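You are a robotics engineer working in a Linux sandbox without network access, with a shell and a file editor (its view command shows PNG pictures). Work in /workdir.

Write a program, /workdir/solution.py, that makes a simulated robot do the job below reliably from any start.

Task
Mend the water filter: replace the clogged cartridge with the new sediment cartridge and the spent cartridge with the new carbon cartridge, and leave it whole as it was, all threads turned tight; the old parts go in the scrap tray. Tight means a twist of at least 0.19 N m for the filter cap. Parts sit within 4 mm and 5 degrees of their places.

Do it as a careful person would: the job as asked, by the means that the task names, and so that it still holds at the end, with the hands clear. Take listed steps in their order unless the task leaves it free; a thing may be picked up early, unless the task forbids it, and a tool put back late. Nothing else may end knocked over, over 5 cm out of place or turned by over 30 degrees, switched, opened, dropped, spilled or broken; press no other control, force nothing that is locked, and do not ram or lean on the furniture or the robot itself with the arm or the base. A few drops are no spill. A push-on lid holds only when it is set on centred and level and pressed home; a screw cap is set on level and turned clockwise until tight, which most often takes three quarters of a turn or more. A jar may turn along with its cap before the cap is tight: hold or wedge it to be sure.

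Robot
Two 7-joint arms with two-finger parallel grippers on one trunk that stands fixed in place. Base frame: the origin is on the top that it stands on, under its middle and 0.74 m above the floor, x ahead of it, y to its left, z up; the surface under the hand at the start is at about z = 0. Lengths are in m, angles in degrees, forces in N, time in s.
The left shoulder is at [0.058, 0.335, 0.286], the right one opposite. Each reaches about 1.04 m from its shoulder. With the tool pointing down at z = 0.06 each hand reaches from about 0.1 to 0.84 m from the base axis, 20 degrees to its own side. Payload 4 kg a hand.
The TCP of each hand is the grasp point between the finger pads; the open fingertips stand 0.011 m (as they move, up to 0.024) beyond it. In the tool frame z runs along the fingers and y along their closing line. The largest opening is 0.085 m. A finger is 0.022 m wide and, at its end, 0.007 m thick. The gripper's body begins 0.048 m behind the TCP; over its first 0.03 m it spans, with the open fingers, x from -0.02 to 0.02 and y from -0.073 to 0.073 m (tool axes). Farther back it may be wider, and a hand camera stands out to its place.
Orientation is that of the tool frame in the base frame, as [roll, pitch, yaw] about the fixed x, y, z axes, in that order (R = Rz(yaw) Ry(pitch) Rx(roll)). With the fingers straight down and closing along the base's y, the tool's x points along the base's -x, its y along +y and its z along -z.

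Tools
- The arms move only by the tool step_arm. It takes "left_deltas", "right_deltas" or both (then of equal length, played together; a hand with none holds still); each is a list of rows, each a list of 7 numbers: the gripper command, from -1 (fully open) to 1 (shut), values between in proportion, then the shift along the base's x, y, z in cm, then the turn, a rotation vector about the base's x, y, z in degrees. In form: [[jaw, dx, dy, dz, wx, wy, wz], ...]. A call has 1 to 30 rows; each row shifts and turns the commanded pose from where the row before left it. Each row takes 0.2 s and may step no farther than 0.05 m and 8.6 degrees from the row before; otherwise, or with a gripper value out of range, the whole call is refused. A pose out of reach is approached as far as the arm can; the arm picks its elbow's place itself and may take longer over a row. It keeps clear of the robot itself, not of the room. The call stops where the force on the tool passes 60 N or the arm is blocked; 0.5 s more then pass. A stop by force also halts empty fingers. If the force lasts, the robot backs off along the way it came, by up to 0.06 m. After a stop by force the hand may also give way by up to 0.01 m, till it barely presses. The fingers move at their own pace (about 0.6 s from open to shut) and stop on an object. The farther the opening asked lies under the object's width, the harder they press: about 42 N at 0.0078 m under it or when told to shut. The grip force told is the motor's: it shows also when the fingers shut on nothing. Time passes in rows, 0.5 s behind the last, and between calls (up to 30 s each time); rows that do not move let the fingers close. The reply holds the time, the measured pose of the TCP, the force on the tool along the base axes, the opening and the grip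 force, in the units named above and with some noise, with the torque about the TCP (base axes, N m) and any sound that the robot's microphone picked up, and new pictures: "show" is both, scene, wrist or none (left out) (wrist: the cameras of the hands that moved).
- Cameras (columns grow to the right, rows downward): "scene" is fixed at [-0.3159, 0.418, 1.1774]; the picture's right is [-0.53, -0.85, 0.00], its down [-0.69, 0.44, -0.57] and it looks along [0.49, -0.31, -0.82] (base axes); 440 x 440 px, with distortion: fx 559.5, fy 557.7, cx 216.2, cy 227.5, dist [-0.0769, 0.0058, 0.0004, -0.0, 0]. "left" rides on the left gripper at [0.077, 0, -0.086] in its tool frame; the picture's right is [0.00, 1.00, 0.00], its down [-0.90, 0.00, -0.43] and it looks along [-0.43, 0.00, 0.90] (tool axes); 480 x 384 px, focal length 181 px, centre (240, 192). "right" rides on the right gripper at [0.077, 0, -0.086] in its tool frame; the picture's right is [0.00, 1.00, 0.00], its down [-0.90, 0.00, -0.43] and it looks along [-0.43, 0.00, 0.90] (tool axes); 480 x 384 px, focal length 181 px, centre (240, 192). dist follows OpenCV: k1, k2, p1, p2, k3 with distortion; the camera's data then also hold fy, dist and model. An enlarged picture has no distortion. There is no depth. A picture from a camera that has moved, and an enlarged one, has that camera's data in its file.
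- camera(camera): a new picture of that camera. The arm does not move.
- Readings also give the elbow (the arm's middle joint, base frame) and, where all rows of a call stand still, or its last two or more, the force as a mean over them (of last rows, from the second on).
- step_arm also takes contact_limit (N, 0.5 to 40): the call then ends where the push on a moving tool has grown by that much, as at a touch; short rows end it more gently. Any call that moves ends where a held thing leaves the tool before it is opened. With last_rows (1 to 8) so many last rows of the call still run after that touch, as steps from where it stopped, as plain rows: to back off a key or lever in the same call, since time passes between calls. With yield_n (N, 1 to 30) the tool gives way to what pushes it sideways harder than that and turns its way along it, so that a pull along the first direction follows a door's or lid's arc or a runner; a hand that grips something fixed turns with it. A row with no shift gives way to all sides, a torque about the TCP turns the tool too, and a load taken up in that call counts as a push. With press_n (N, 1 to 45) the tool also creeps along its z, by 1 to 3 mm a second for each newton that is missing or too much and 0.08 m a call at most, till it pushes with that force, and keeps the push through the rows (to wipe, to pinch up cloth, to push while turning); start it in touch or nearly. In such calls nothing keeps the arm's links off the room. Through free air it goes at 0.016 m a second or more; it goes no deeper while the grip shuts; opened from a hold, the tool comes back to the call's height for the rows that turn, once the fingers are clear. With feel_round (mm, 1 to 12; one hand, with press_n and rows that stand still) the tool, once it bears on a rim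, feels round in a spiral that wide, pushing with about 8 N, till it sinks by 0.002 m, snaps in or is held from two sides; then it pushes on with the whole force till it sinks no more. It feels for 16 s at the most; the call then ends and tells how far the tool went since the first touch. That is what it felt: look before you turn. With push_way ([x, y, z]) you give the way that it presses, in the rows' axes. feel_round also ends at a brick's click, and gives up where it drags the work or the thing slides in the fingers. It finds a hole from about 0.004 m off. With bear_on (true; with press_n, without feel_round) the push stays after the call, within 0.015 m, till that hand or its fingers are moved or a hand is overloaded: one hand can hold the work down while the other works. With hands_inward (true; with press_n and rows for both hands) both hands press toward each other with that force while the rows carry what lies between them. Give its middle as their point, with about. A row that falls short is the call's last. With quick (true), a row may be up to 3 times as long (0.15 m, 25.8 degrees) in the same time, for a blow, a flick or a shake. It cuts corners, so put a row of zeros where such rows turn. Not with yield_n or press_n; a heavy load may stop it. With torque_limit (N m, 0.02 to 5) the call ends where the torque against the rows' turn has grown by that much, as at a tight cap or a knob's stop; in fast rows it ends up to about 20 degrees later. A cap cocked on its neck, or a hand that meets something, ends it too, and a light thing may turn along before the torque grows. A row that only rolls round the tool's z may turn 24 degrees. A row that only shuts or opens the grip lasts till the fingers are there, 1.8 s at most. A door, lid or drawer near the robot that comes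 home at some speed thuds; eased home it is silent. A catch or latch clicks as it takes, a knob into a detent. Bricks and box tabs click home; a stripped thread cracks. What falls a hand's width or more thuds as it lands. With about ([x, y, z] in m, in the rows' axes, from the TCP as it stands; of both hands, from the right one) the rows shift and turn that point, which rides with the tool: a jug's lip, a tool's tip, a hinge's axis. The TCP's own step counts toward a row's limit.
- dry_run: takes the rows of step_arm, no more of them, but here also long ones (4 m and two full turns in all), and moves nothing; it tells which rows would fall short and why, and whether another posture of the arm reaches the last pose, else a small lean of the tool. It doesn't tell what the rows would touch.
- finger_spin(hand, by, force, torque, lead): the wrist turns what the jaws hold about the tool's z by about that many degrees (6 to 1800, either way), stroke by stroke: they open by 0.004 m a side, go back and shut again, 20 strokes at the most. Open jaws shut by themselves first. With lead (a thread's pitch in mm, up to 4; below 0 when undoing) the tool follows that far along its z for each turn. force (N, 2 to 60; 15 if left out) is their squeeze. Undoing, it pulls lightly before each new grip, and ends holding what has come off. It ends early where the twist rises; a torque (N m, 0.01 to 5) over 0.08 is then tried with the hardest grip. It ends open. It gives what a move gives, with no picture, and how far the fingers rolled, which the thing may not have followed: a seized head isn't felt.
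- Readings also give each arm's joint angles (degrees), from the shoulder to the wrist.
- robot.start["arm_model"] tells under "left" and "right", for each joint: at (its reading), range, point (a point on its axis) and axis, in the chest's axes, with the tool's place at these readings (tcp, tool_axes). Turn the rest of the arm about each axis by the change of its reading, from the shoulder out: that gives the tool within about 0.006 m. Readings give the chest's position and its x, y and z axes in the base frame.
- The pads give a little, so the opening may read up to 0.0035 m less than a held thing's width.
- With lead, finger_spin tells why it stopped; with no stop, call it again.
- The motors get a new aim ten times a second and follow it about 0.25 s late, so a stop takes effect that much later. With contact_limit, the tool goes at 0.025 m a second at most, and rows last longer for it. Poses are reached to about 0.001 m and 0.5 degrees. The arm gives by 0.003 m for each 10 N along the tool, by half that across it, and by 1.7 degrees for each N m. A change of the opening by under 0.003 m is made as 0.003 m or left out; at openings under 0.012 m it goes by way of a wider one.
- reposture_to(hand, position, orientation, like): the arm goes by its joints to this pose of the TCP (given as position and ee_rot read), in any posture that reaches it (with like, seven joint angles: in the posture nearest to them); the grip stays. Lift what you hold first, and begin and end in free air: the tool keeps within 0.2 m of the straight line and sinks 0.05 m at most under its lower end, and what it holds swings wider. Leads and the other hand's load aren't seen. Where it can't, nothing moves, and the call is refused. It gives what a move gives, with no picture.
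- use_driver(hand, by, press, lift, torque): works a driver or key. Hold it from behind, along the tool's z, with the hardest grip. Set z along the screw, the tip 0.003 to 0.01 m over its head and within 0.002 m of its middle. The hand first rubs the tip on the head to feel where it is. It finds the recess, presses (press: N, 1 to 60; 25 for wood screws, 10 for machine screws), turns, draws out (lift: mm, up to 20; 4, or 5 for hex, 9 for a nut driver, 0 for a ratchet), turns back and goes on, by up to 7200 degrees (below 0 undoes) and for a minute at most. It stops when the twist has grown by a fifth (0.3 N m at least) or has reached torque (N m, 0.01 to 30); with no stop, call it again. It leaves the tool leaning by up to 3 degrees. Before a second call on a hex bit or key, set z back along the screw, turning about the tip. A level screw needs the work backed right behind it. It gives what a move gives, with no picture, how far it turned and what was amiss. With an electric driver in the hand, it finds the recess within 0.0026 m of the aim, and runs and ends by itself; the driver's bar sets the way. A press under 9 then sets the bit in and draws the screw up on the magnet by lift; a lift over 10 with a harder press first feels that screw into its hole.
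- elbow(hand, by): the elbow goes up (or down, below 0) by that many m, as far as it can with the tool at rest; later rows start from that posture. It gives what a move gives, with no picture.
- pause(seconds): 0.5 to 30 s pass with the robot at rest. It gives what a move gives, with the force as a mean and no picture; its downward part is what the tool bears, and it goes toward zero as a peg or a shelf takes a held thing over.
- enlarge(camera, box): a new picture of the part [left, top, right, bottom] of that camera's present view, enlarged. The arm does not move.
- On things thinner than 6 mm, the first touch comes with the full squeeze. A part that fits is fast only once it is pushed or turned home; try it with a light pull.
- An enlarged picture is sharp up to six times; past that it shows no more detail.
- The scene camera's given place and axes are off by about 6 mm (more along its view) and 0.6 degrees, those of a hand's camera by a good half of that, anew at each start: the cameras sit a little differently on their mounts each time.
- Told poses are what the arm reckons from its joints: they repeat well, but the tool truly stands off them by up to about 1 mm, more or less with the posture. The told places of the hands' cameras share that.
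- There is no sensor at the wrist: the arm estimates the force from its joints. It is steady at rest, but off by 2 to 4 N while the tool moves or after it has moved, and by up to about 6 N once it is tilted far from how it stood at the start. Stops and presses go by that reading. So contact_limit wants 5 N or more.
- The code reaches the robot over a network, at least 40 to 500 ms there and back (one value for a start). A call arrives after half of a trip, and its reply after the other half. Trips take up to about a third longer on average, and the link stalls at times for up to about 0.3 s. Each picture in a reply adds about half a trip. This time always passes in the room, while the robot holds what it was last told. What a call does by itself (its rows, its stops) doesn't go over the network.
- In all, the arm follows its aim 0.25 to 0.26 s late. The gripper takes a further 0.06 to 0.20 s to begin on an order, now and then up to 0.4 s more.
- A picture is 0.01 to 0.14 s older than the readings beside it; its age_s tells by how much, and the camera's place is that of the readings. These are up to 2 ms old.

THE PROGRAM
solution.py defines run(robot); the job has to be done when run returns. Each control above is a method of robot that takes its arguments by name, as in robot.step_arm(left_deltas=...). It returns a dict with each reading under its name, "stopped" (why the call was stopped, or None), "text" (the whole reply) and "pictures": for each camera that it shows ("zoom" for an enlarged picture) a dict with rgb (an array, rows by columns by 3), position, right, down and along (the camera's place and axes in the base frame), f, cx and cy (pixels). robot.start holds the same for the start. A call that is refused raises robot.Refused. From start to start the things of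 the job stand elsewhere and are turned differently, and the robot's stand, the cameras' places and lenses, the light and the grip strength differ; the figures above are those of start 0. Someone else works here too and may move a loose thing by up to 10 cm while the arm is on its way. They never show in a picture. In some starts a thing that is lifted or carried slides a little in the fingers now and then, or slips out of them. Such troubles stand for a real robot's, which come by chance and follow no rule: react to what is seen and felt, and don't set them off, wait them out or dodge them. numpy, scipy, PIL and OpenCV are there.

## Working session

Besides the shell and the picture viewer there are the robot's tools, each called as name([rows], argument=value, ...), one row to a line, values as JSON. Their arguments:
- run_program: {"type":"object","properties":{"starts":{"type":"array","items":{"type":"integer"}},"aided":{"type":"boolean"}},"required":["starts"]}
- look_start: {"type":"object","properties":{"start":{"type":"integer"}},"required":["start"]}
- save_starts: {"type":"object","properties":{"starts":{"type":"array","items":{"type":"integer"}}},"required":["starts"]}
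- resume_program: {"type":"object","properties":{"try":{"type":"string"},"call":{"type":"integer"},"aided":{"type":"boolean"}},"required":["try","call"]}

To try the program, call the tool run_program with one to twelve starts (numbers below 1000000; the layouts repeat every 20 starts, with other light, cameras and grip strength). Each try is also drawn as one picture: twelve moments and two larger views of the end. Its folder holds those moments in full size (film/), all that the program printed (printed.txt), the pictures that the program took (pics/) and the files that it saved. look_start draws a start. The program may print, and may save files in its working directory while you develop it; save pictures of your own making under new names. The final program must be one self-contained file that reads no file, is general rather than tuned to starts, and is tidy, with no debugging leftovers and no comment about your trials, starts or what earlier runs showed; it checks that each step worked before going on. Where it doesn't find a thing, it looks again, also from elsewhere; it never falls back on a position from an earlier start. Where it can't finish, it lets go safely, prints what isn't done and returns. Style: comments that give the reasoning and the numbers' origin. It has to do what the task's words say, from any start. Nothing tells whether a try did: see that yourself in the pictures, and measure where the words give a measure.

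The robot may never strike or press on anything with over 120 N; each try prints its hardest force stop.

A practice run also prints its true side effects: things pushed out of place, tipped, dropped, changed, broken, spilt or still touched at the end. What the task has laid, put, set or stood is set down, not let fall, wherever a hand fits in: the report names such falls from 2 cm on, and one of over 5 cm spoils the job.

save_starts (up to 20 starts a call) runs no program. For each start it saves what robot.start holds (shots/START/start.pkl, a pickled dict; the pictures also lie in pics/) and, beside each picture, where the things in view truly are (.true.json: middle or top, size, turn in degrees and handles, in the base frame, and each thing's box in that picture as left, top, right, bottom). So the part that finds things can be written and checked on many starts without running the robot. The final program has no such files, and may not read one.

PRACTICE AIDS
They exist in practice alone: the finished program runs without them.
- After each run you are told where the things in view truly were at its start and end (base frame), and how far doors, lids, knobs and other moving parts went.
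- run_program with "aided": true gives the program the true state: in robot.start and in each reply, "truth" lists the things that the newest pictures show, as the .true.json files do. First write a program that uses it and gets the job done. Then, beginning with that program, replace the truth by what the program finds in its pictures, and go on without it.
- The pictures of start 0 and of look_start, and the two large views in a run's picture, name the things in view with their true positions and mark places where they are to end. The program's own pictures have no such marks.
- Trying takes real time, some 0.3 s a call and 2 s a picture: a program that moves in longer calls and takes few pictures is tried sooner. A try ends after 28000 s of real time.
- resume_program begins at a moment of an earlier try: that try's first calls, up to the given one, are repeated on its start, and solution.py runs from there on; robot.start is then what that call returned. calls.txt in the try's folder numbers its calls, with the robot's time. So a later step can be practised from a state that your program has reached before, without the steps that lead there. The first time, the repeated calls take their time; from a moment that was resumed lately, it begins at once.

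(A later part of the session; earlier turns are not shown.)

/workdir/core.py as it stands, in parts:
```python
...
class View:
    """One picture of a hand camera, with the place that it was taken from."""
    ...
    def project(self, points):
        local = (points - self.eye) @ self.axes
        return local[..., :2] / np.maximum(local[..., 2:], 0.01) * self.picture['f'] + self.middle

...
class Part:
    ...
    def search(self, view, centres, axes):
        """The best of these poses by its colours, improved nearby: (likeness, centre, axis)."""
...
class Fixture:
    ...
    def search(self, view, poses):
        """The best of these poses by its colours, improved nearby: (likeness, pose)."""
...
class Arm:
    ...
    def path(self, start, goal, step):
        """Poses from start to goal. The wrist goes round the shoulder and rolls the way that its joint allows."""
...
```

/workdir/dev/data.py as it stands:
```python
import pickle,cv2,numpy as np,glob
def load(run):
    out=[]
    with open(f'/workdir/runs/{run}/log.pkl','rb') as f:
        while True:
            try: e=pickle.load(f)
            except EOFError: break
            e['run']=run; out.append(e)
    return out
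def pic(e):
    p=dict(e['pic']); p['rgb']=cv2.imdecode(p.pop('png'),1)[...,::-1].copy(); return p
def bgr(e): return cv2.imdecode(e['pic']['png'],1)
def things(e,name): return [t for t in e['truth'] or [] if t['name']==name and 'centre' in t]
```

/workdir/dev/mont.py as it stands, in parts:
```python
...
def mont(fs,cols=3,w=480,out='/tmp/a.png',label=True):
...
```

```bash
cd /workdir && grep ' r \[' runs/014_start14/trace.txt | head -24 | sed 's/F \[.*op//' | cut -c1-160; python - <<'E'
import re,glob
for f in sorted(glob.glob('runs/014*/trace.txt')):
    J={'l':[],'r':[]}
    for l in open(f):
        m=re.search(r' ([lr]) \[.* op \S+ (\[.*?\])',l)
        if m: J[m[1]].append(eval(m[2]))
    import numpy as np
    print(f[9:16],*[(k,np.min(v,0).tolist(),np.max(v,0).tolist()) for k,v in J.items()])
E
```

```text
   1.8 #1      step_arm r [0.384, -0.2538, 0.3799] [-180.0, 0.1, 179.9]  0.0852 [125, -31, 74, 92, 30, 96, 130]  
   8.7 #2      step_arm r [0.3003, -0.5794, 0.3797] [179.9, 0.2, -45.4]  0.0852 [78, -6, 120, 90, 5, 87, -3]  
   9.8 #3      elbow r [0.3003, -0.5793, 0.3797] [179.8, 0.2, -45.3]  0.0852 [78, -6, 120, 90, 6, 87, -3]  
  28.2 #9      step_arm r [0.3021, -0.1118, 0.3794] [-179.7, 0.0, 142.2]  0.0852 [144, -18, 81, 93, 18, 90, 78]  
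  29.7 #10      step_arm r [0.3017, -0.1113, 0.3307] [-179.7, -0.1, 142.1]  0.0852 [146, -20, 84, 101, 20, 82, 77]  
  35.6 #13      step_arm r [0.3065, -0.1101, 0.33] [-179.8, -0.1, 22.1]  0.0852 [154, -4, 110, 101, 4, 78, -22]  
  37.6 #14      step_arm r [0.306, -0.1099, 0.21] [-179.8, -0.1, 22.2]  0.0852 [166, -18, 114, 117, 19, 57, -39]  
  41.0 #17      step_arm r [0.3063, -0.1096, 0.2405] [-179.8, -0.2, 22.2]  0.0852 [161, -15, 110, 113, 16, 62, -35]  
  45.0 #18      step_arm r [0.305, -0.106, 0.2407] [-179.6, -0.1, -97.3]  0.0852 [167, -12, 118, 113, 13, 62, -152]  
  46.5 #19      step_arm r [0.3045, -0.106, 0.2102] [-179.7, -0.1, -97.2]  0.0852 [171, -16, 121, 116, 17, 56, -156]  
  50.5 #22      step_arm r [0.3051, -0.1058, 0.3797] [-179.6, -0.1, -97.2]  0.0852 [150, -3, 107, 92, 3, 87, -140]  
  54.1 #23      step_arm r [0.2998, -0.5811, 0.38] [-179.8, -0.4, -45.4]  0.0852 [67, -30, 78, 90, 29, 95, -33]  
  56.1 #24      elbow r [0.3005, -0.5806, 0.3802] [180.0, -0.3, -45.4]  0.0852 [64, -12, 97, 90, 12, 88, -12]  
 169.1 #77      step_arm r [0.3046, -0.1083, 0.3796] [-179.7, -0.2, -98.5]  0.0852 [144, -3, 100, 93, 4, 87, -143]  
 171.3 #78      step_arm r [0.3048, -0.1081, 0.2117] [-179.8, -0.2, -98.5]  0.0852 [165, -19, 112, 116, 21, 58, -162]  
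 174.2 #81      step_arm r [0.3054, -0.1074, 0.2117] [-179.8, -0.1, -98.5]  0.0852 [166, -19, 112, 116, 21, 58, -162]  
 175.4 #82      step_arm r [0.3049, -0.1078, 0.197] [-179.8, -0.1, -98.5]  0.0852 [168, -20, 114, 118, 23, 56, -164]  
 178.1 #83      step_arm r [0.3054, -0.1075, 0.1518] [-179.8, -0.1, -98.5]  0.0852 [174, -26, 120, 122, 30, 48, -171]  
 181.0 #86      step_arm r [0.3054, -0.1075, 0.1521] [-179.8, -0.1, -98.5]  0.0852 [174, -25, 120, 122, 30, 48, -171]  
 183.0 #87      step_arm r [0.3057, -0.108, 0.1522] [-179.9, -0.1, -98.5]  0.0572 [174, -26, 120, 122, 30, 48, -170]  
 188.0 #88      step_arm r [0.3051, -0.1078, 0.1544] [-179.9, -0.4, -176.1]  0.0572 [174, -78, 64, 122, 65, 105, 62]  
 189.7 #89      step_arm r [0.3052, -0.108, 0.1542] [179.8, -0.5, -175.9]  0.0724 [174, -79, 64, 122, 65, 105, 62]  
 194.8 #90      step_arm r [0.3056, -0.1081, 0.1541] [-180.0, -0.2, -98.8]  0.0724 [175, -24, 123, 122, 27, 48, -168]  
 196.8 #91      step_arm r [0.3059, -0.1078, 0.154] [-179.9, -0.2, -98.5]  0.058 [175, -24, 123, 122, 27, 48, -168]  
start10 ('l', [-23, -4, -30, 35, -9, 20, -93], [66, 40, 50, 127, 15, 105, 144]) ('r', [-106, 4, -107, 44, -59, 44, -163], [94, 69, 96, 121, 81, 109, 146])
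start11 ('l', [-41, -40, -89, 62, -60, 15, -120], [175, 61, 118, 135, 60, 97, 152]) ('r', [-70, 0, -93, 71, -56, 22, -149], [94, 62, 92, 132, 62, 93, 100])
start13 ('l', [-36, -2, -86, 73, -62, 36, -119], [95, 65, 102, 128, 58, 96, 150]) ('r', [-89, 0, -98, 71, -55, 22, -152], [93, 67, 92, 132, 68, 90, 142])
start14 ('l', [-20, -9, -98, 79, -59, 26, -101], [104, 67, 106, 135, 66, 93, 138]) ('r', [64, -79, 64, 88, 3, 48, -171], [176, -3, 124, 122, 65, 105, 130])
start15 ('l', [-82, -16, -113, 57, -55, 21, -133], [106, 68, 102, 143, 64, 116, 151]) ('r', [-103, -3, -98, 68, -56, 37, -150], [102, 67, 91, 130, 66, 96, 143])
start17 ('l', [14, -77, -10, 58, -57, 25, -166], [176, 60, 125, 143, 74, 114, 153]) ('r', [-95, -1, -98, 67, -55, 38, -152], [103, 69, 91, 129, 68, 94, 143])
start18 ('l', [-21, -16, -94, 62, -50, 24, -149], [125, 54, 114, 142, 57, 98, 150]) ('r', [-38, -10, -32, 52, -26, 31, -128], [112, 44, 71, 138, 43, 118, 132])
start19 ('l', [-40, 4, -53, 63, -2, 64, -99], [53, 37, 29, 89, 29, 97, 136]) ('r', [65, -44, 65, 80, 3, 56, -176], [176, -4, 124, 115, 41, 107, 92])
start4/ ('l', [-11, -8, -92, 67, -50, 20, -129], [115, 58, 94, 137, 59, 110, 142]) ('r', [-107, -53, -127, 80, -50, 34, -147], [128, 62, 125, 138, 60, 117, 87])
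start7/ ('l', [-80, -26, -109, 82, -62, 21, -113], [144, 68, 105, 139, 66, 99, 154]) ('r', [-90, 0, -95, 62, -56, 23, -148], [94, 68, 88, 132, 67, 96, 101])
start8/ ('l', [-24, -11, -87, 55, -60, 28, -107], [95, 60, 98, 140, 58, 111, 150]) ('r', [-93, 0, -100, 71, -58, 22, -154], [93, 68, 95, 132, 67, 92, 93])
start9/ ('l', [-16, -13, -88, 85, -71, 26, -101], [161, 65, 134, 142, 53, 103, 155]) ('r', [-84, -2, -98, 68, -56, 23, -153], [103, 67, 93, 132, 66, 91, 102])
```

View /workdir/runs/014_start4/film.png

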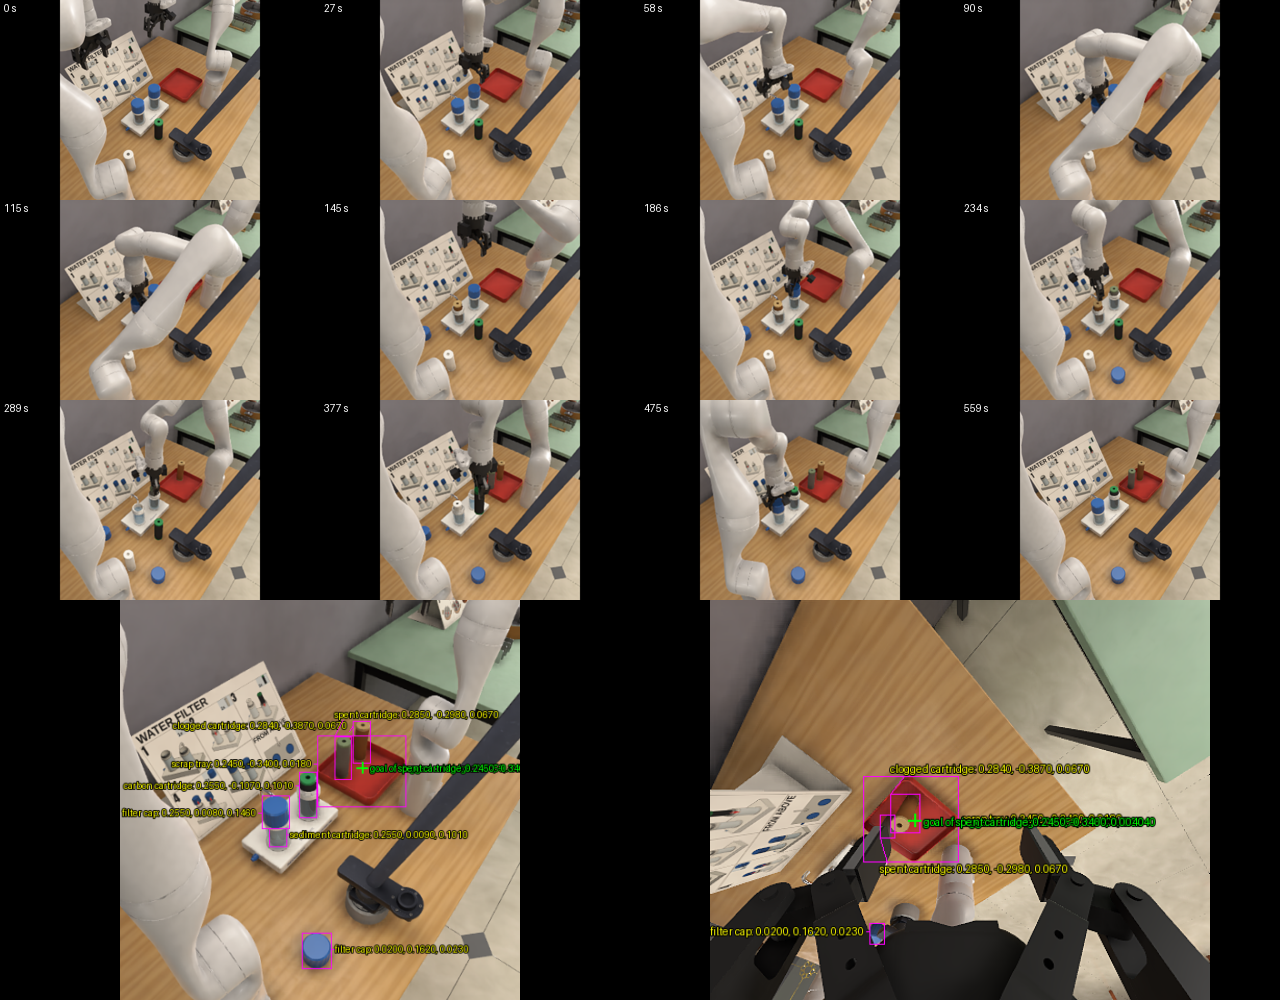

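```bash
cd /workdir && ls runs/014_start4/film | head -20; python - <<'E'
import sys; sys.path[:0]=['.','dev']
from core import *
import data, mont
L=data.load('014_start4')+data.load('014_start18')+data.load('014_start9')
ims=[]
for e in L:
    if e['zoom'] or e['cam']=='scene': continue
    v=View(data.pic(e),np.zeros(6),0.085)
    p=v.project(np.array([[0,0,0.05]]))[0]
    if 60<p[0]<420 and 30<p[1]<260 and v.eye[0]<0.3:
        im=data.bgr(e); 
        for z in (0,0.1,0.2): cv2.circle(im,tuple(np.round(v.project(np.array([[0,0,z]]))[0]).astype(int)),2,(0,255,0),-1)
        cv2.putText(im,'%s %d %s'%(e['run'][-3:],e['n'],np.round(v.eye,2)),(2,14),0,0.5,(0,255,255),1); ims.append(im)
print(len(ims)); mont.mont(ims[::max(1,len(ims)//8)][:8]+['shots/4/pics/000_scene.png'],3,480)
E
```

```text
00_0s.png
01_27s.png
02_58s.png
03_90s.png
04_115s.png
05_145s.png
06_186s.png
07_234s.png
08_289s.png
09_377s.png
10_475s.png
11_559s.png
28
```

View /tmp/a.png

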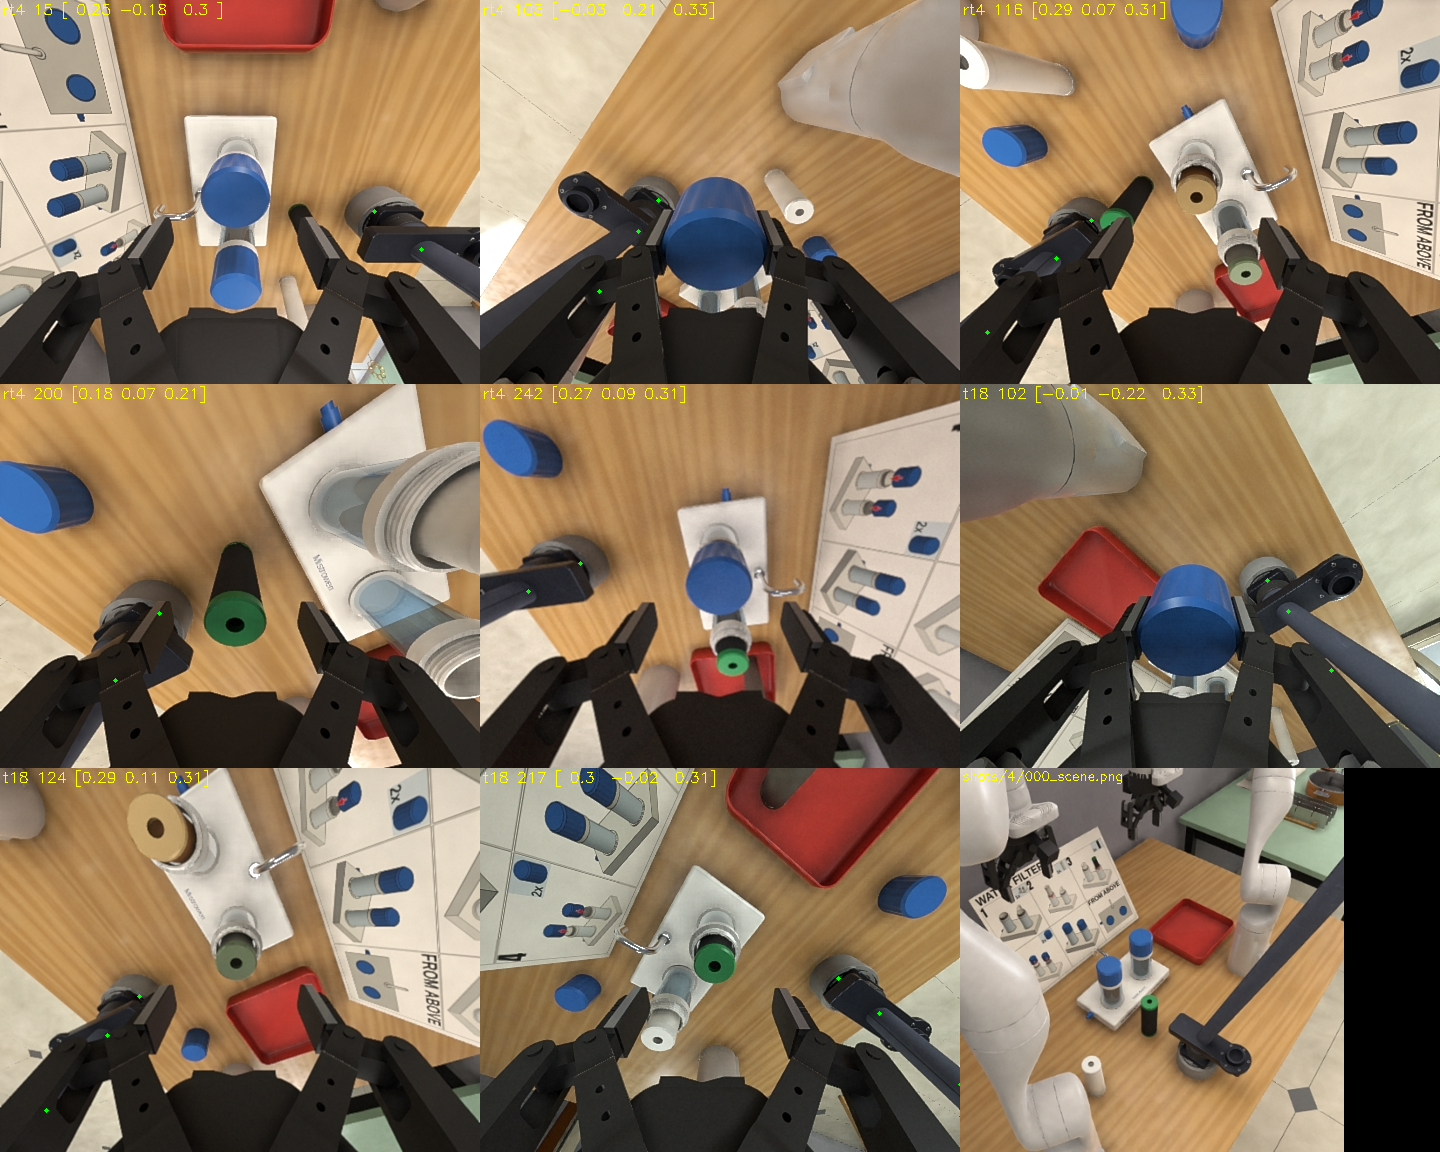

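```bash
cd /workdir/runs && grep -v step_arm 014_start10/trace.txt | grep -n -i 'first cap\|TRACK\|TROUBLE' | cut -c1-220 | sed -n '1,45p'
```

```text
2:   0.0 #0   TRACK leaflet None -> [ 0.6462 -0.0363 -1.6   ]  cpu 0.3
3:   0.0 #0   TRACK filter None -> [ 0.3592 -0.1007  1.    ]  cpu 0.3
4:   0.0 #0   TRACK tray None -> [ 0.346  -0.3902  0.    ]  cpu 0.3
8:  16.1 #6   TRACK sediment cartridge None -> [ 0.208  -0.0282  0.0625] (array([0., 0., 1.]), 'err [-2.0, -2.2, -0.5] tilt 0') cpu 0.2
9:  16.1 #6   TRACK carbon cartridge None -> [0.468  0.169  0.0625] (array([0., 0., 1.]), 'err [2.0, 2.0, -0.5] tilt 0') cpu 0.2
30:  69.1 #38 ===== take off the first cap
31:  69.1 #38 unscrew first cap
32:  69.1 #38 reach_for first cap
33:  69.1 #38 hover first cap  
36:  86.1 #44 sight right first cap
38:  86.1 #46   -> sight right first cap [354.9, -42.4, 146.0] z 145.9 err [-0.1, -0.4, 0.0] tilt 0
39:  91.2 #49 sight right first cap
41:  91.2 #51   -> sight right first cap [354.8, -42.3, 146.0] z 146.0 err [-0.2, -0.3, 0.0] tilt 0
51: 148.7 #75 sight right first cap
53: 148.7 #77   -> sight right first cap [320.0, 119.4, 23.0] z 22.6 err [0.0, -0.6, 0.0] tilt 0
68: 209.6 #106   TRACK leaflet [ 0.6462 -0.0363 -1.6   ] -> [ 0.647  -0.018  -0.6667]  cpu 0.1
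169: 320.5 #194   TRACK leaflet [ 0.647  -0.018  -0.6667] -> [ 0.6402 -0.0318  0.8889]  cpu 0.1
189: 348.0 #212 ===== screw on the first cap
190: 348.0 #212 seat first cap 
191: 348.0 #212 pick first cap 
192: 348.0 #212 reach_for first cap 
193: 348.0 #212 hover first cap  
196: 360.1 #217 sight left first cap
198: 360.1 #219   -> sight left first cap [320.2, 118.6, 23.0] z 23.0 err [0.2, -1.4, 0.0] tilt 0
199: 365.9 #222 sight left first cap
200: 365.9 #223   TRACK first cap [0.3202 0.1186 0.023 ] -> [0.41   0.1006 0.029 ] (array([-0.5878,  0.809 ,  0.    ]), 'err [4.0, -1.4, 6.0] tilt 0') cpu 0.1
201: 365.9 #223 !!!!! TROUBLE the first cap is not where it was
203: 369.4 #225 seat first cap 
204: 369.4 #225 pick first cap 
205: 369.4 #225 reach_for first cap 
206: 369.4 #225 hover first cap  
207: 369.4 #225 !!!!! TROUBLE no hand can get at the first cap
209: 370.1 #226 seat first cap 
210: 370.1 #226 pick first cap 
211: 370.1 #226 reach_for first cap 
212: 370.1 #226 hover first cap  
213: 370.1 #226 !!!!! TROUBLE no hand can get at the first cap
215: 370.9 #227 seat first cap 
216: 370.9 #227 pick first cap 
217: 370.9 #227 reach_for first cap 
218: 370.9 #227 hover first cap  
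219: 370.9 #227 !!!!! TROUBLE no hand can get at the first cap
221: 371.7 #228 seat first cap 
222: 371.7 #228 pick first cap 
223: 371.7 #228 reach_for first cap 
```

```bash
cd /workdir/runs && n=$(grep -n TROUBLE 014_start7/trace.txt | head -1 | cut -d: -f1); sed -n "$((n-8)),$((n+45))p" 014_start7/trace.txt | grep -v step_arm | cut -c1-200; grep -h 'sight_mouth' -B1 014*/trace.txt | grep fit | awk '{print $6}' | sort -n | tr '\n' ' '
```

```text
 367.2 #224 carry left 
 367.2 #224 park right
 369.2 #227 check_grip left 
 369.2 #227   -> fit      q 0.90 [353.7, 107.3, 233.6] [ 0.0849 -0.0636  0.9944]
 369.2 #227   -> check_grip left  [1.4, 0.0, 5.7] [ 0.1026 -0.     -0.9947] err [0.7, -0.7, 0.6] tilt 0
 369.2 #227 sight_mouth left  
 369.2 #227   -> fit     q 0.45 [352.8, 107.9, -0.0] [0. 0. 1.]
 369.2 #227 !!!!! TROUBLE the housing is not where it was
 369.2 #227 back_off 
 369.2 #227 set_down left  
 369.2 #227 carry left 
 369.2 #227 park right
 373.3 #229   TRACK filter [0.3548 0.05   1.7256] -> [0.354 0.049 0.   ]  cpu 0.1
 373.3 #229 carry left 
 373.3 #229 park right
 375.1 #232 check_grip left 
 375.1 #232   -> fit      q 0.97 [198.5, 60.5, 233.4] [-0.0997 -0.0324  0.9945]
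 375.1 #232   -> check_grip left  [0.8, -0.0, 6.4] [-0.0038  0.     -1.    ] err [0.5, -0.5, 0.4] tilt 6
 375.1 #232 lower left  
 383.0 #235   -> lower left   -0.4
 383.0 #235 release left 
 386.3 #237 sight left first cap
 386.3 #239   -> fit      q 0.84 [199.3, 60.9, 22.8] [0. 0. 1.]
 386.3 #239   -> sight left first cap [199.3, 60.9, 23.0] z 22.8 err [0.3, 0.9, 0.0] tilt 0
 386.3 #239 seat first cap 
 386.3 #239 pick first cap 
 386.3 #239 reach_for first cap 
 386.3 #239 hover first cap  
 386.3 #239 park right
 392.7 #242 sight left first cap
 392.7 #244   -> fit      q 0.89 [199.2, 60.6, 22.9] [0. 0. 1.]
 392.7 #244   -> sight left first cap [199.2, 60.6, 23.0] z 22.9 err [0.2, 0.6, 0.0] tilt 0
 397.8 #246 sight left first cap
 397.8 #248   -> fit      q 0.90 [199.1, 60.3, 23.1] [0. 0. 1.]
 397.8 #248   -> sight left first cap [199.1, 60.3, 23.0] z 23.1 err [0.1, 0.3, 0.0] tilt 0
 404.3 #251 carry left 
 404.3 #251 park right
0.45 0.47 0.48 0.51 0.51 0.51 0.52 0.53 0.55 0.55 0.56 0.57 0.57 0.58 0.58 0.59 0.59 0.60 0.60 0.61 0.61 0.62 0.62 0.62 0.63 0.63 0.64 0.65 0.65 0.66 0.67 0.68 0.68 0.68 0.70 0.70 0.72 
```

```bash
cd /workdir/runs && grep -h -B1 -- '-> check_grip' 014*/trace.txt 013*/trace.txt | grep -v '^--' | paste - - | sed 's/  */ /g' | awk '{printf "%s %s q%s |", $1,$2,$6; for(i=1;i<=NF;i++) if($i=="check_grip"){for(j=i+2;j<=NF;j++) printf " %s",$j}; print ""}' | cut -c1-130 | awk '{ if ($0 !~ /tilt 0$/ || $3 < "q0.80" || $0 !~ /\[ ?-?0\.0?0?[0-9]* -?0\. +-(1\.|0\.99[89])/) print }' | head -50;  grep -c -- '-> check_grip' 014*/trace.txt | tr '\n' ' '; n=$(grep -n TROUBLE 014_start18/trace.txt | head -1 | cut -d: -f1); sed -n "$((n-6)),$((n+25))p" 014_start18/trace.txt | cut -c1-220
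```

```text
209.6 #107 q0.97 | [1.1, 0.0, 7.3] [-0.0035 0. -1. ] err [0.1, -0.2, -0.4] tilt 1
301.6 #183 q0.88 | [0.1, -0.0, 60.4] [-0.0035 0. -1. ] err [0.8, -0.1, 0.5] tilt 1
336.8 #206 q0.95 | [20.9, 0.0, 57.2] [-0.3437 -0. -0.9391] err [-0.2, 0.1, 0.1] tilt 0
125.5 #62 q1.00 | [-0.5, 0.0, 6.9] [-0.007 0. -1. ] err [-0.5, 1.3, -0.9] tilt 1
368.2 #200 q0.99 | [10.6, 0.0, 59.9] [-0.1754 0. -0.9845] err [0.3, -0.4, -0.2] tilt 0
144.6 #67 q1.00 | [0.8, 0.0, 7.7] [-0.007 -0. -1. ] err [0.0, 0.2, -1.2] tilt 1
125.8 #62 q0.98 | [0.8, -0.0, 6.5] [-0.0035 -0. -1. ] err [0.3, -0.4, -0.5] tilt 1
213.0 #101 q1.00 | [0.8, 0.0, 6.8] [-0.0052 0. -1. ] err [-0.6, 0.1, -1.1] tilt 1
338.9 #178 q0.87 | [10.3, 0.0, 59.9] [-0.1702 -0. -0.9854] err [0.5, -1.0, -0.2] tilt 0
542.1 #273 q0.95 | [2.1, -0.0, 6.1] [-0.3404 0. -0.9403] err [0.7, -1.0, 0.3] tilt 0
270.0 #161 q1.00 | [0.0, 0.0, 60.5] [ 0. 0. -1.] err [0.3, -0.9, -0.0] tilt 1
304.7 #185 q0.87 | [20.1, -0.0, 56.7] [-0.3404 -0. -0.9403] err [1.1, 0.1, 0.2] tilt 0
478.9 #284 q1.00 | [1.9, 0.0, 6.3] [-0.3404 -0. -0.9403] err [0.7, 0.2, 0.3] tilt 0
369.7 #187 q0.81 | [10.5, 0.0, 59.1] [-0.1736 -0. -0.9848] err [0.6, -1.0, 0.1] tilt 0
407.3 #211 q0.95 | [-0.2, 0.0, 60.2] [ 0.0017 -0. -1. ] err [0.5, -0.1, 0.3] tilt 1
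587.5 #290 q1.00 | [3.2, -0.0, 4.9] [-0.5 0. -0.866] err [0.0, -0.0, -0.3] tilt 0
624.8 #313 q1.00 | [3.2, -0.0, 5.4] [-0.5 0. -0.866] err [-0.8, 0.1, 0.1] tilt 0
658.5 #334 q0.94 | [3.0, -0.0, 5.3] [-0.5 0. -0.866] err [-0.2, -0.4, -0.6] tilt 0
335.2 #182 q0.90 | [21.0, 0.0, 57.1] [-0.3437 0. -0.9391] err [-0.3, 0.2, 0.1] tilt 0
119.4 #64 q0.98 | [0.6, 0.0, 8.4] [ 0.007 -0. -1. ] err [0.5, -0.8, -1.0] tilt 1
369.2 #227 q0.90 | [1.4, 0.0, 5.7] [ 0.1026 -0. -0.9947] err [0.7, -0.7, 0.6] tilt 0
375.1 #232 q0.97 | [0.8, -0.0, 6.4] [-0.0038 0. -1. ] err [0.5, -0.5, 0.4] tilt 6
309.2 #204 q0.89 | [18.8, -0.0, 58.5] [-0.342 0. -0.9397] err [-2.9, 1.5, -0.7] tilt 0
311.5 #180 q0.85 | [10.5, -0.0, 58.9] [-0.1736 -0. -0.9848] err [-0.8, 0.0, -0.8] tilt 0
206.4 #109 q0.72 | [0.5, -0.0, 6.0] [-0.0052 0. -1. ] err [-0.1, 0.9, -0.0] tilt 1
358.1 #193 q0.95 | [30.5, -0.0, 52.9] [-0.5 -0. -0.866] err [-0.4, 0.3, -0.3] tilt 0
390.8 #215 q0.89 | [20.9, -0.0, 56.4] [-0.3404 -0. -0.9403] err [0.2, 0.0, -0.1] tilt 0
594.1 #317 q0.95 | [1.1, 0.0, 6.4] [-0.1754 0. -0.9845] err [-0.4, 0.2, -0.0] tilt 0
269.0 #140 q0.91 | [-1.9, -0.0, 66.2] [-0. -0. -1.] err [0.6, 2.1, -1.5] tilt 1
297.0 #161 q0.91 | [0.3, 0.0, 59.9] [-0.0017 0. -1. ] err [0.8, 0.3, -0.1] tilt 1
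014_start10/trace.txt:6 014_start11/trace.txt:8 014_start13/trace.txt:8 014_start14/trace.txt:1 014_start15/trace.txt:8 014_start17/trace.txt:8 014_start18/trace.txt:10 014_start19/trace.txt:0 014_start4/trace.txt:7 014_start7/trace.txt:10 014_start8/trace.txt:8 014_start9/trace.txt:8  369.7 #187   -> fit     q 0.58 [255.2, 157.8, 0.0] [0. 0. 1.]
 369.7 #187   -> sight_mouth left   [255.2, 157.8, 0.0]
 369.7 #187 lower left  
 373.1 #188      step_arm l [0.2547, 0.1581, 0.3197] [-179.9, 10.1, -41.8] F [-0.8, 0.3, -0.4] Tz 0.2 op 0.0389 [64, 1, 23, 104, 0, 85, 1]  
 374.6 #189      step_arm l [0.2551, 0.1578, 0.2772] [-179.9, 10.1, -41.8] F [-0.8, -1.5, -0.8] Tz 0.01 op 0.0383 [63, 3, 23, 110, -1, 77, 2]  
 379.3 #190      step_arm l [0.2552, 0.1579, 0.1887] [-179.9, 10.2, -41.8] F [1.2, 0.1, 3.3] Tz 0.06 op 0.0 [64, 11, 27, 121, -5, 59, 7] stopped in row 20 (left hand): the force on the tool changed by as much as was aske
 379.3 #190 !!!!! TROUBLE the sediment cartridge slipped out of the fingers
 379.3 #190 back_off 
 381.0 #191      step_arm l [0.2555, 0.1579, 0.188] [-179.8, 10.1, -41.7] F [1.3, 0.7, -1.0] Tz 0.19 op 0.0853 [64, 11, 27, 121, -5, 59, 7]  
 382.4 #192      step_arm l [0.2547, 0.1582, 0.2393] [-179.8, 10.1, -41.8] F [0.9, -1.0, -1.5] Tz -0.03 op 0.0853 [65, 6, 26, 115, -2, 70, 4]  
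 382.4 #192 hover sediment cartridge
 382.4 #192 park right
 383.9 #193      step_arm l [0.2544, 0.1578, 0.2394] [179.9, -0.3, -42.0] F [0.0, -0.4, 0.7] Tz 0.08 op 0.0853 [66, -3, 24, 123, 1, 60, -1]  
 385.1 #194      step_arm l [0.255, 0.1583, 0.2208] [179.9, -0.2, -42.0] F [1.5, -1.1, -1.3] Tz 0.07 op 0.0853 [66, -1, 25, 125, 0, 56, 1]  
 385.1 #194 sight left sediment cartridge
 385.1 #196   -> fit      q 0.86 [256.0, 157.3, 100.9] [0. 0. 1.]
 385.1 #196   -> sight left sediment cartridge [256.0, 157.3, 100.5] z 100.9 err [1.0, -0.7, -0.5] tilt 0
 385.1 #196 ===== put in the carbon cartridge
 385.1 #196 seat carbon cartridge 
 385.1 #196 pick carbon cartridge 
 385.1 #196 reach_for carbon cartridge 
 385.1 #196 hover carbon cartridge  
 385.1 #196 park right
 387.9 #197      step_arm l [0.2553, 0.1586, 0.2399] [179.9, -0.3, -42.0] F [1.0, 0.0, 0.2] Tz 0.0 op 0.0853 [66, -3, 24, 122, 1, 60, 0]  
 389.8 #198      step_arm l [0.2834, 0.2862, 0.2395] [-180.0, -0.1, -12.5] F [0.7, -1.6, -1.1] Tz 0.06 op 0.0853 [54, -9, 37, 127, 6, 61, -7]  
 391.2 #199      step_arm l [0.284, 0.2866, 0.1892] [179.9, -0.1, -12.4] F [1.1, -0.9, -1.6] Tz 0.13 op 0.0853 [52, -3, 41, 134, 2, 48, -1]  
 391.2 #199 sight left carbon cartridge
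 391.2 #201   -> fit      q 0.87 [280.5, 288.6, 62.2] [0. 0. 1.]
 391.2 #201   -> sight left carbon cartridge [280.5, 288.6, 62.5] z 62.2 err [0.5, -0.4, -0.5] tilt 0
 394.0 #202      step_arm l [0.2809, 0.2892, 0.1893] [179.9, -0.1, -12.5] F [0.7, -1.6, -1.2] Tz 0.05 op 0.0853 [52, -4, 40, 134, 3, 49, -1]  
 395.3 #203      step_arm l [0.2803, 0.2893, 0.1675] [-180.0, -0.1, -12.4] F [1.1, 0.2, -1.8] Tz 0.04 op 0.0853 [51, 0, 42, 137, 0, 43, 4]  
 397.9 #204      step_arm l [0.2802, 0.2891, 0.1225] [-180.0, 0.0, -12.5] F [-1.1, -1.1, -0.2] Tz 0.13 op 0.0853 [46, 9, 40, 142, -12, 32, 17]  
```

```bash
cd /workdir && python - <<'E'
import sys; sys.path[:0]=['.','dev']
from core import *
import data, mont
L=data.load('014_start7')
ims=[data.bgr(e) for e in L if e['n'] in (226,227,232,251,252,253)]
L=data.load('014_start10')
ims+=[data.bgr(e) for e in L if e['n'] in (218,223)]
mont.mont(ims,3,480)
E
```

```text
(no output)
```

View /tmp/a.png

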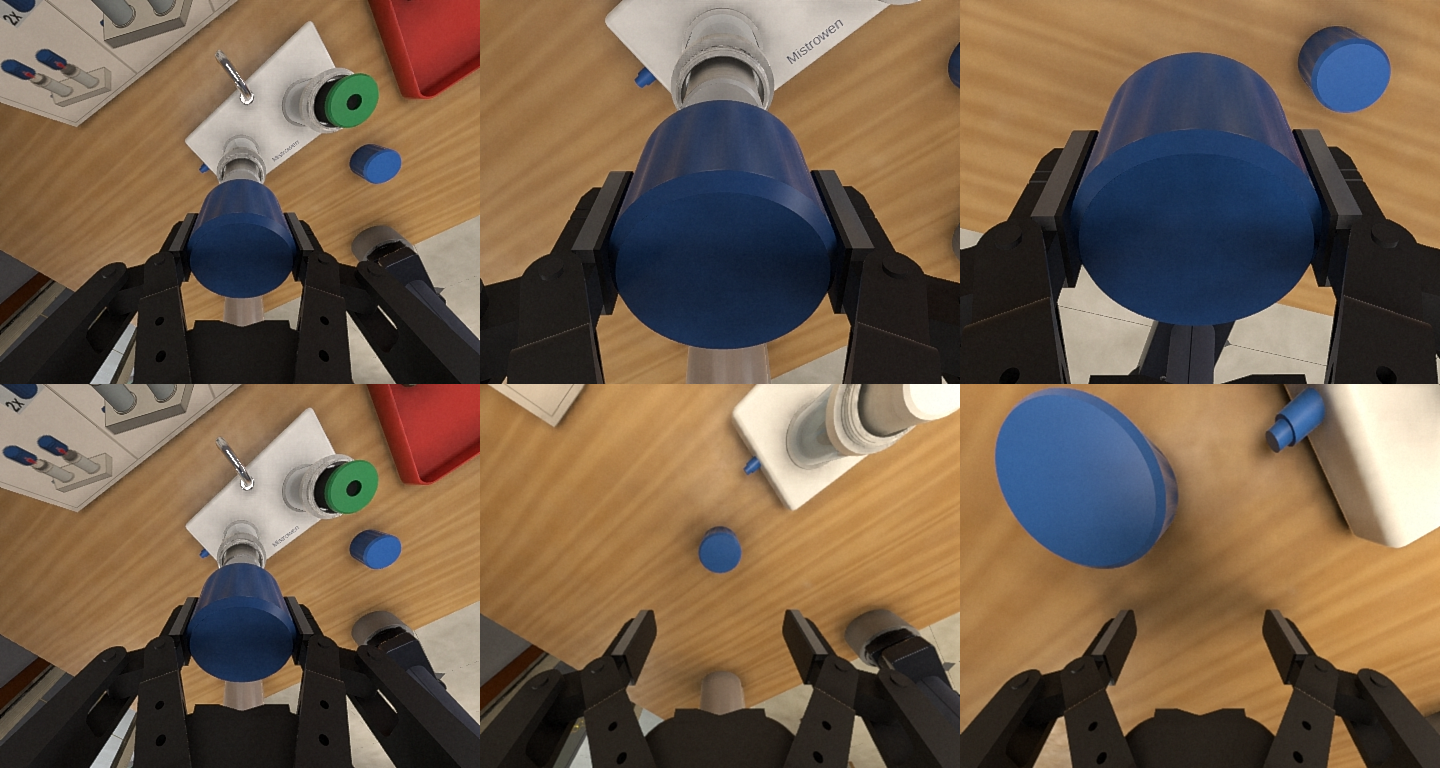

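```bash
cd /workdir && python - <<'E'
import sys; sys.path[:0]=['.','dev']
import data,glob
for r in sorted(glob.glob('runs/01[23]*')):
    L=data.load(r[5:]); seen=False
    for e in L:
        for t in e['truth'] or []:
            if t.get('tilt',0)>40 and not seen: print(r,e['n'],t); seen=True
print(L[5]['truth'][0])
E
grep -n -B12 -A6 'TROUBLE.*slipped' runs/013_start*/trace.txt runs/012*/trace.txt| cut -c1-210 | head -40
```

```text
runs/013_start4 356 {'name': 'clogged cartridge', 'centre': [0.198, -0.614, 0.02], 'size': [0.039, 0.039, 0.125], 'yaw': 150.0, 'tilt': 90, 'foot_top_z': [-0.005, 0.044]}
{'name': 'sediment cartridge', 'centre': [0.137, 0.199, 0.063], 'size': [0.039, 0.039, 0.125], 'yaw': 95.0, 'tilt': 0, 'foot_top_z': [0.0, 0.125]}
runs/013_start4/trace.txt-547- 541.6 #342      step_arm r [0.24, -0.5394, 0.1897] [-179.9, 0.2, -48.1] F [0.9, 0.5, -0.5] Tz -0.1 op 0.0851 [-89, 9, -44, 124, 8, 50, -7]  
runs/013_start4/trace.txt-548- 541.6 #342 sight right clogged cartridge
runs/013_start4/trace.txt-549- 541.6 #344   -> fit      q 0.74 [240.1, -540.0, 62.3] [0. 0. 1.]
runs/013_start4/trace.txt-550- 541.6 #344   -> sight right clogged cartridge [240.1, -540.0, 62.5] z 62.3 err [1.1, 1.0, -0.5] tilt 0
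runs/013_start4/trace.txt-551- 544.1 #345      step_arm r [0.2407, -0.539, 0.1676] [-179.9, 0.2, -48.2] F [0.2, 1.6, -1.5] Tz -0.01 op 0.0851 [-86, 12, -42, 127, 11, 45, -11]  
runs/013_start4/trace.txt-552- 546.7 #346      step_arm r [0.2398, -0.5397, 0.1228] [-179.9, 0.2, -48.2] F [-0.2, 0.5, 1.1] Tz -0.05 op 0.0851 [-81, 19, -39, 131, 20, 36, -20]  
runs/013_start4/trace.txt-553- 546.7 #346 sight right clogged cartridge
runs/013_start4/trace.txt-554- 546.7 #348   -> fit      q 0.75 [239.4, -540.0, 62.2] [0. 0. 1.]
runs/013_start4/trace.txt-555- 546.7 #348   -> sight right clogged cartridge [239.4, -540.0, 62.5] z 62.2 err [0.4, 1.0, -0.5] tilt 0
runs/013_start4/trace.txt-556- 549.0 #349      step_arm r [0.2397, -0.5398, 0.123] [-179.9, 0.2, -48.2] F [0.0, 0.8, 1.0] Tz -0.05 op 0.0851 [-81, 18, -39, 131, 20, 36, -20]  
runs/013_start4/trace.txt-557- 551.1 #350      step_arm r [0.239, -0.54, 0.123] [-179.9, 0.2, -48.2] F [0.4, 0.8, 0.2] Tz -0.15 op 0.0385 [-82, 18, -39, 131, 20, 36, -20]  
runs/013_start4/trace.txt-558- 552.8 #351      step_arm r [0.239, -0.5392, 0.2396] [-180.0, 0.1, -48.5] F [-0.1, 0.5, -0.8] Tz -0.04 op 0.0123 [-92, 2, -43, 118, 2, 60, 0] stopped in row 5 (right hand): the hel
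runs/013_start4/trace.txt:559: 552.8 #351 !!!!! TROUBLE the clogged cartridge slipped out of the fingers
runs/013_start4/trace.txt-560- 552.8 #351 back_off 
runs/013_start4/trace.txt-561- 554.3 #352      step_arm r [0.2391, -0.5391, 0.2395] [-179.9, 0.1, -48.4] F [0.2, 0.6, -0.8] Tz -0.01 op 0.0851 [-92, 2, -43, 118, 2, 60, 0]  
runs/013_start4/trace.txt-562- 555.5 #353      step_arm r [0.2391, -0.5391, 0.2395] [-179.9, 0.1, -48.4] F [0.3, 0.4, -0.7] Tz -0.02 op 0.0851 [-92, 2, -43, 118, 2, 60, 0]  
runs/013_start4/trace.txt-563- 555.5 #353 look_round  
runs/013_start4/trace.txt-564- 555.5 #353 park left
runs/013_start4/trace.txt-565- 557.4 #354      step_arm r [0.239, -0.5387, 0.38] [-179.9, 0.1, -48.4] F [1.9, -0.7, -1.2] Tz -0.1 op 0.0851 [-92, -6, -37, 97, -3, 88, 7]  
```

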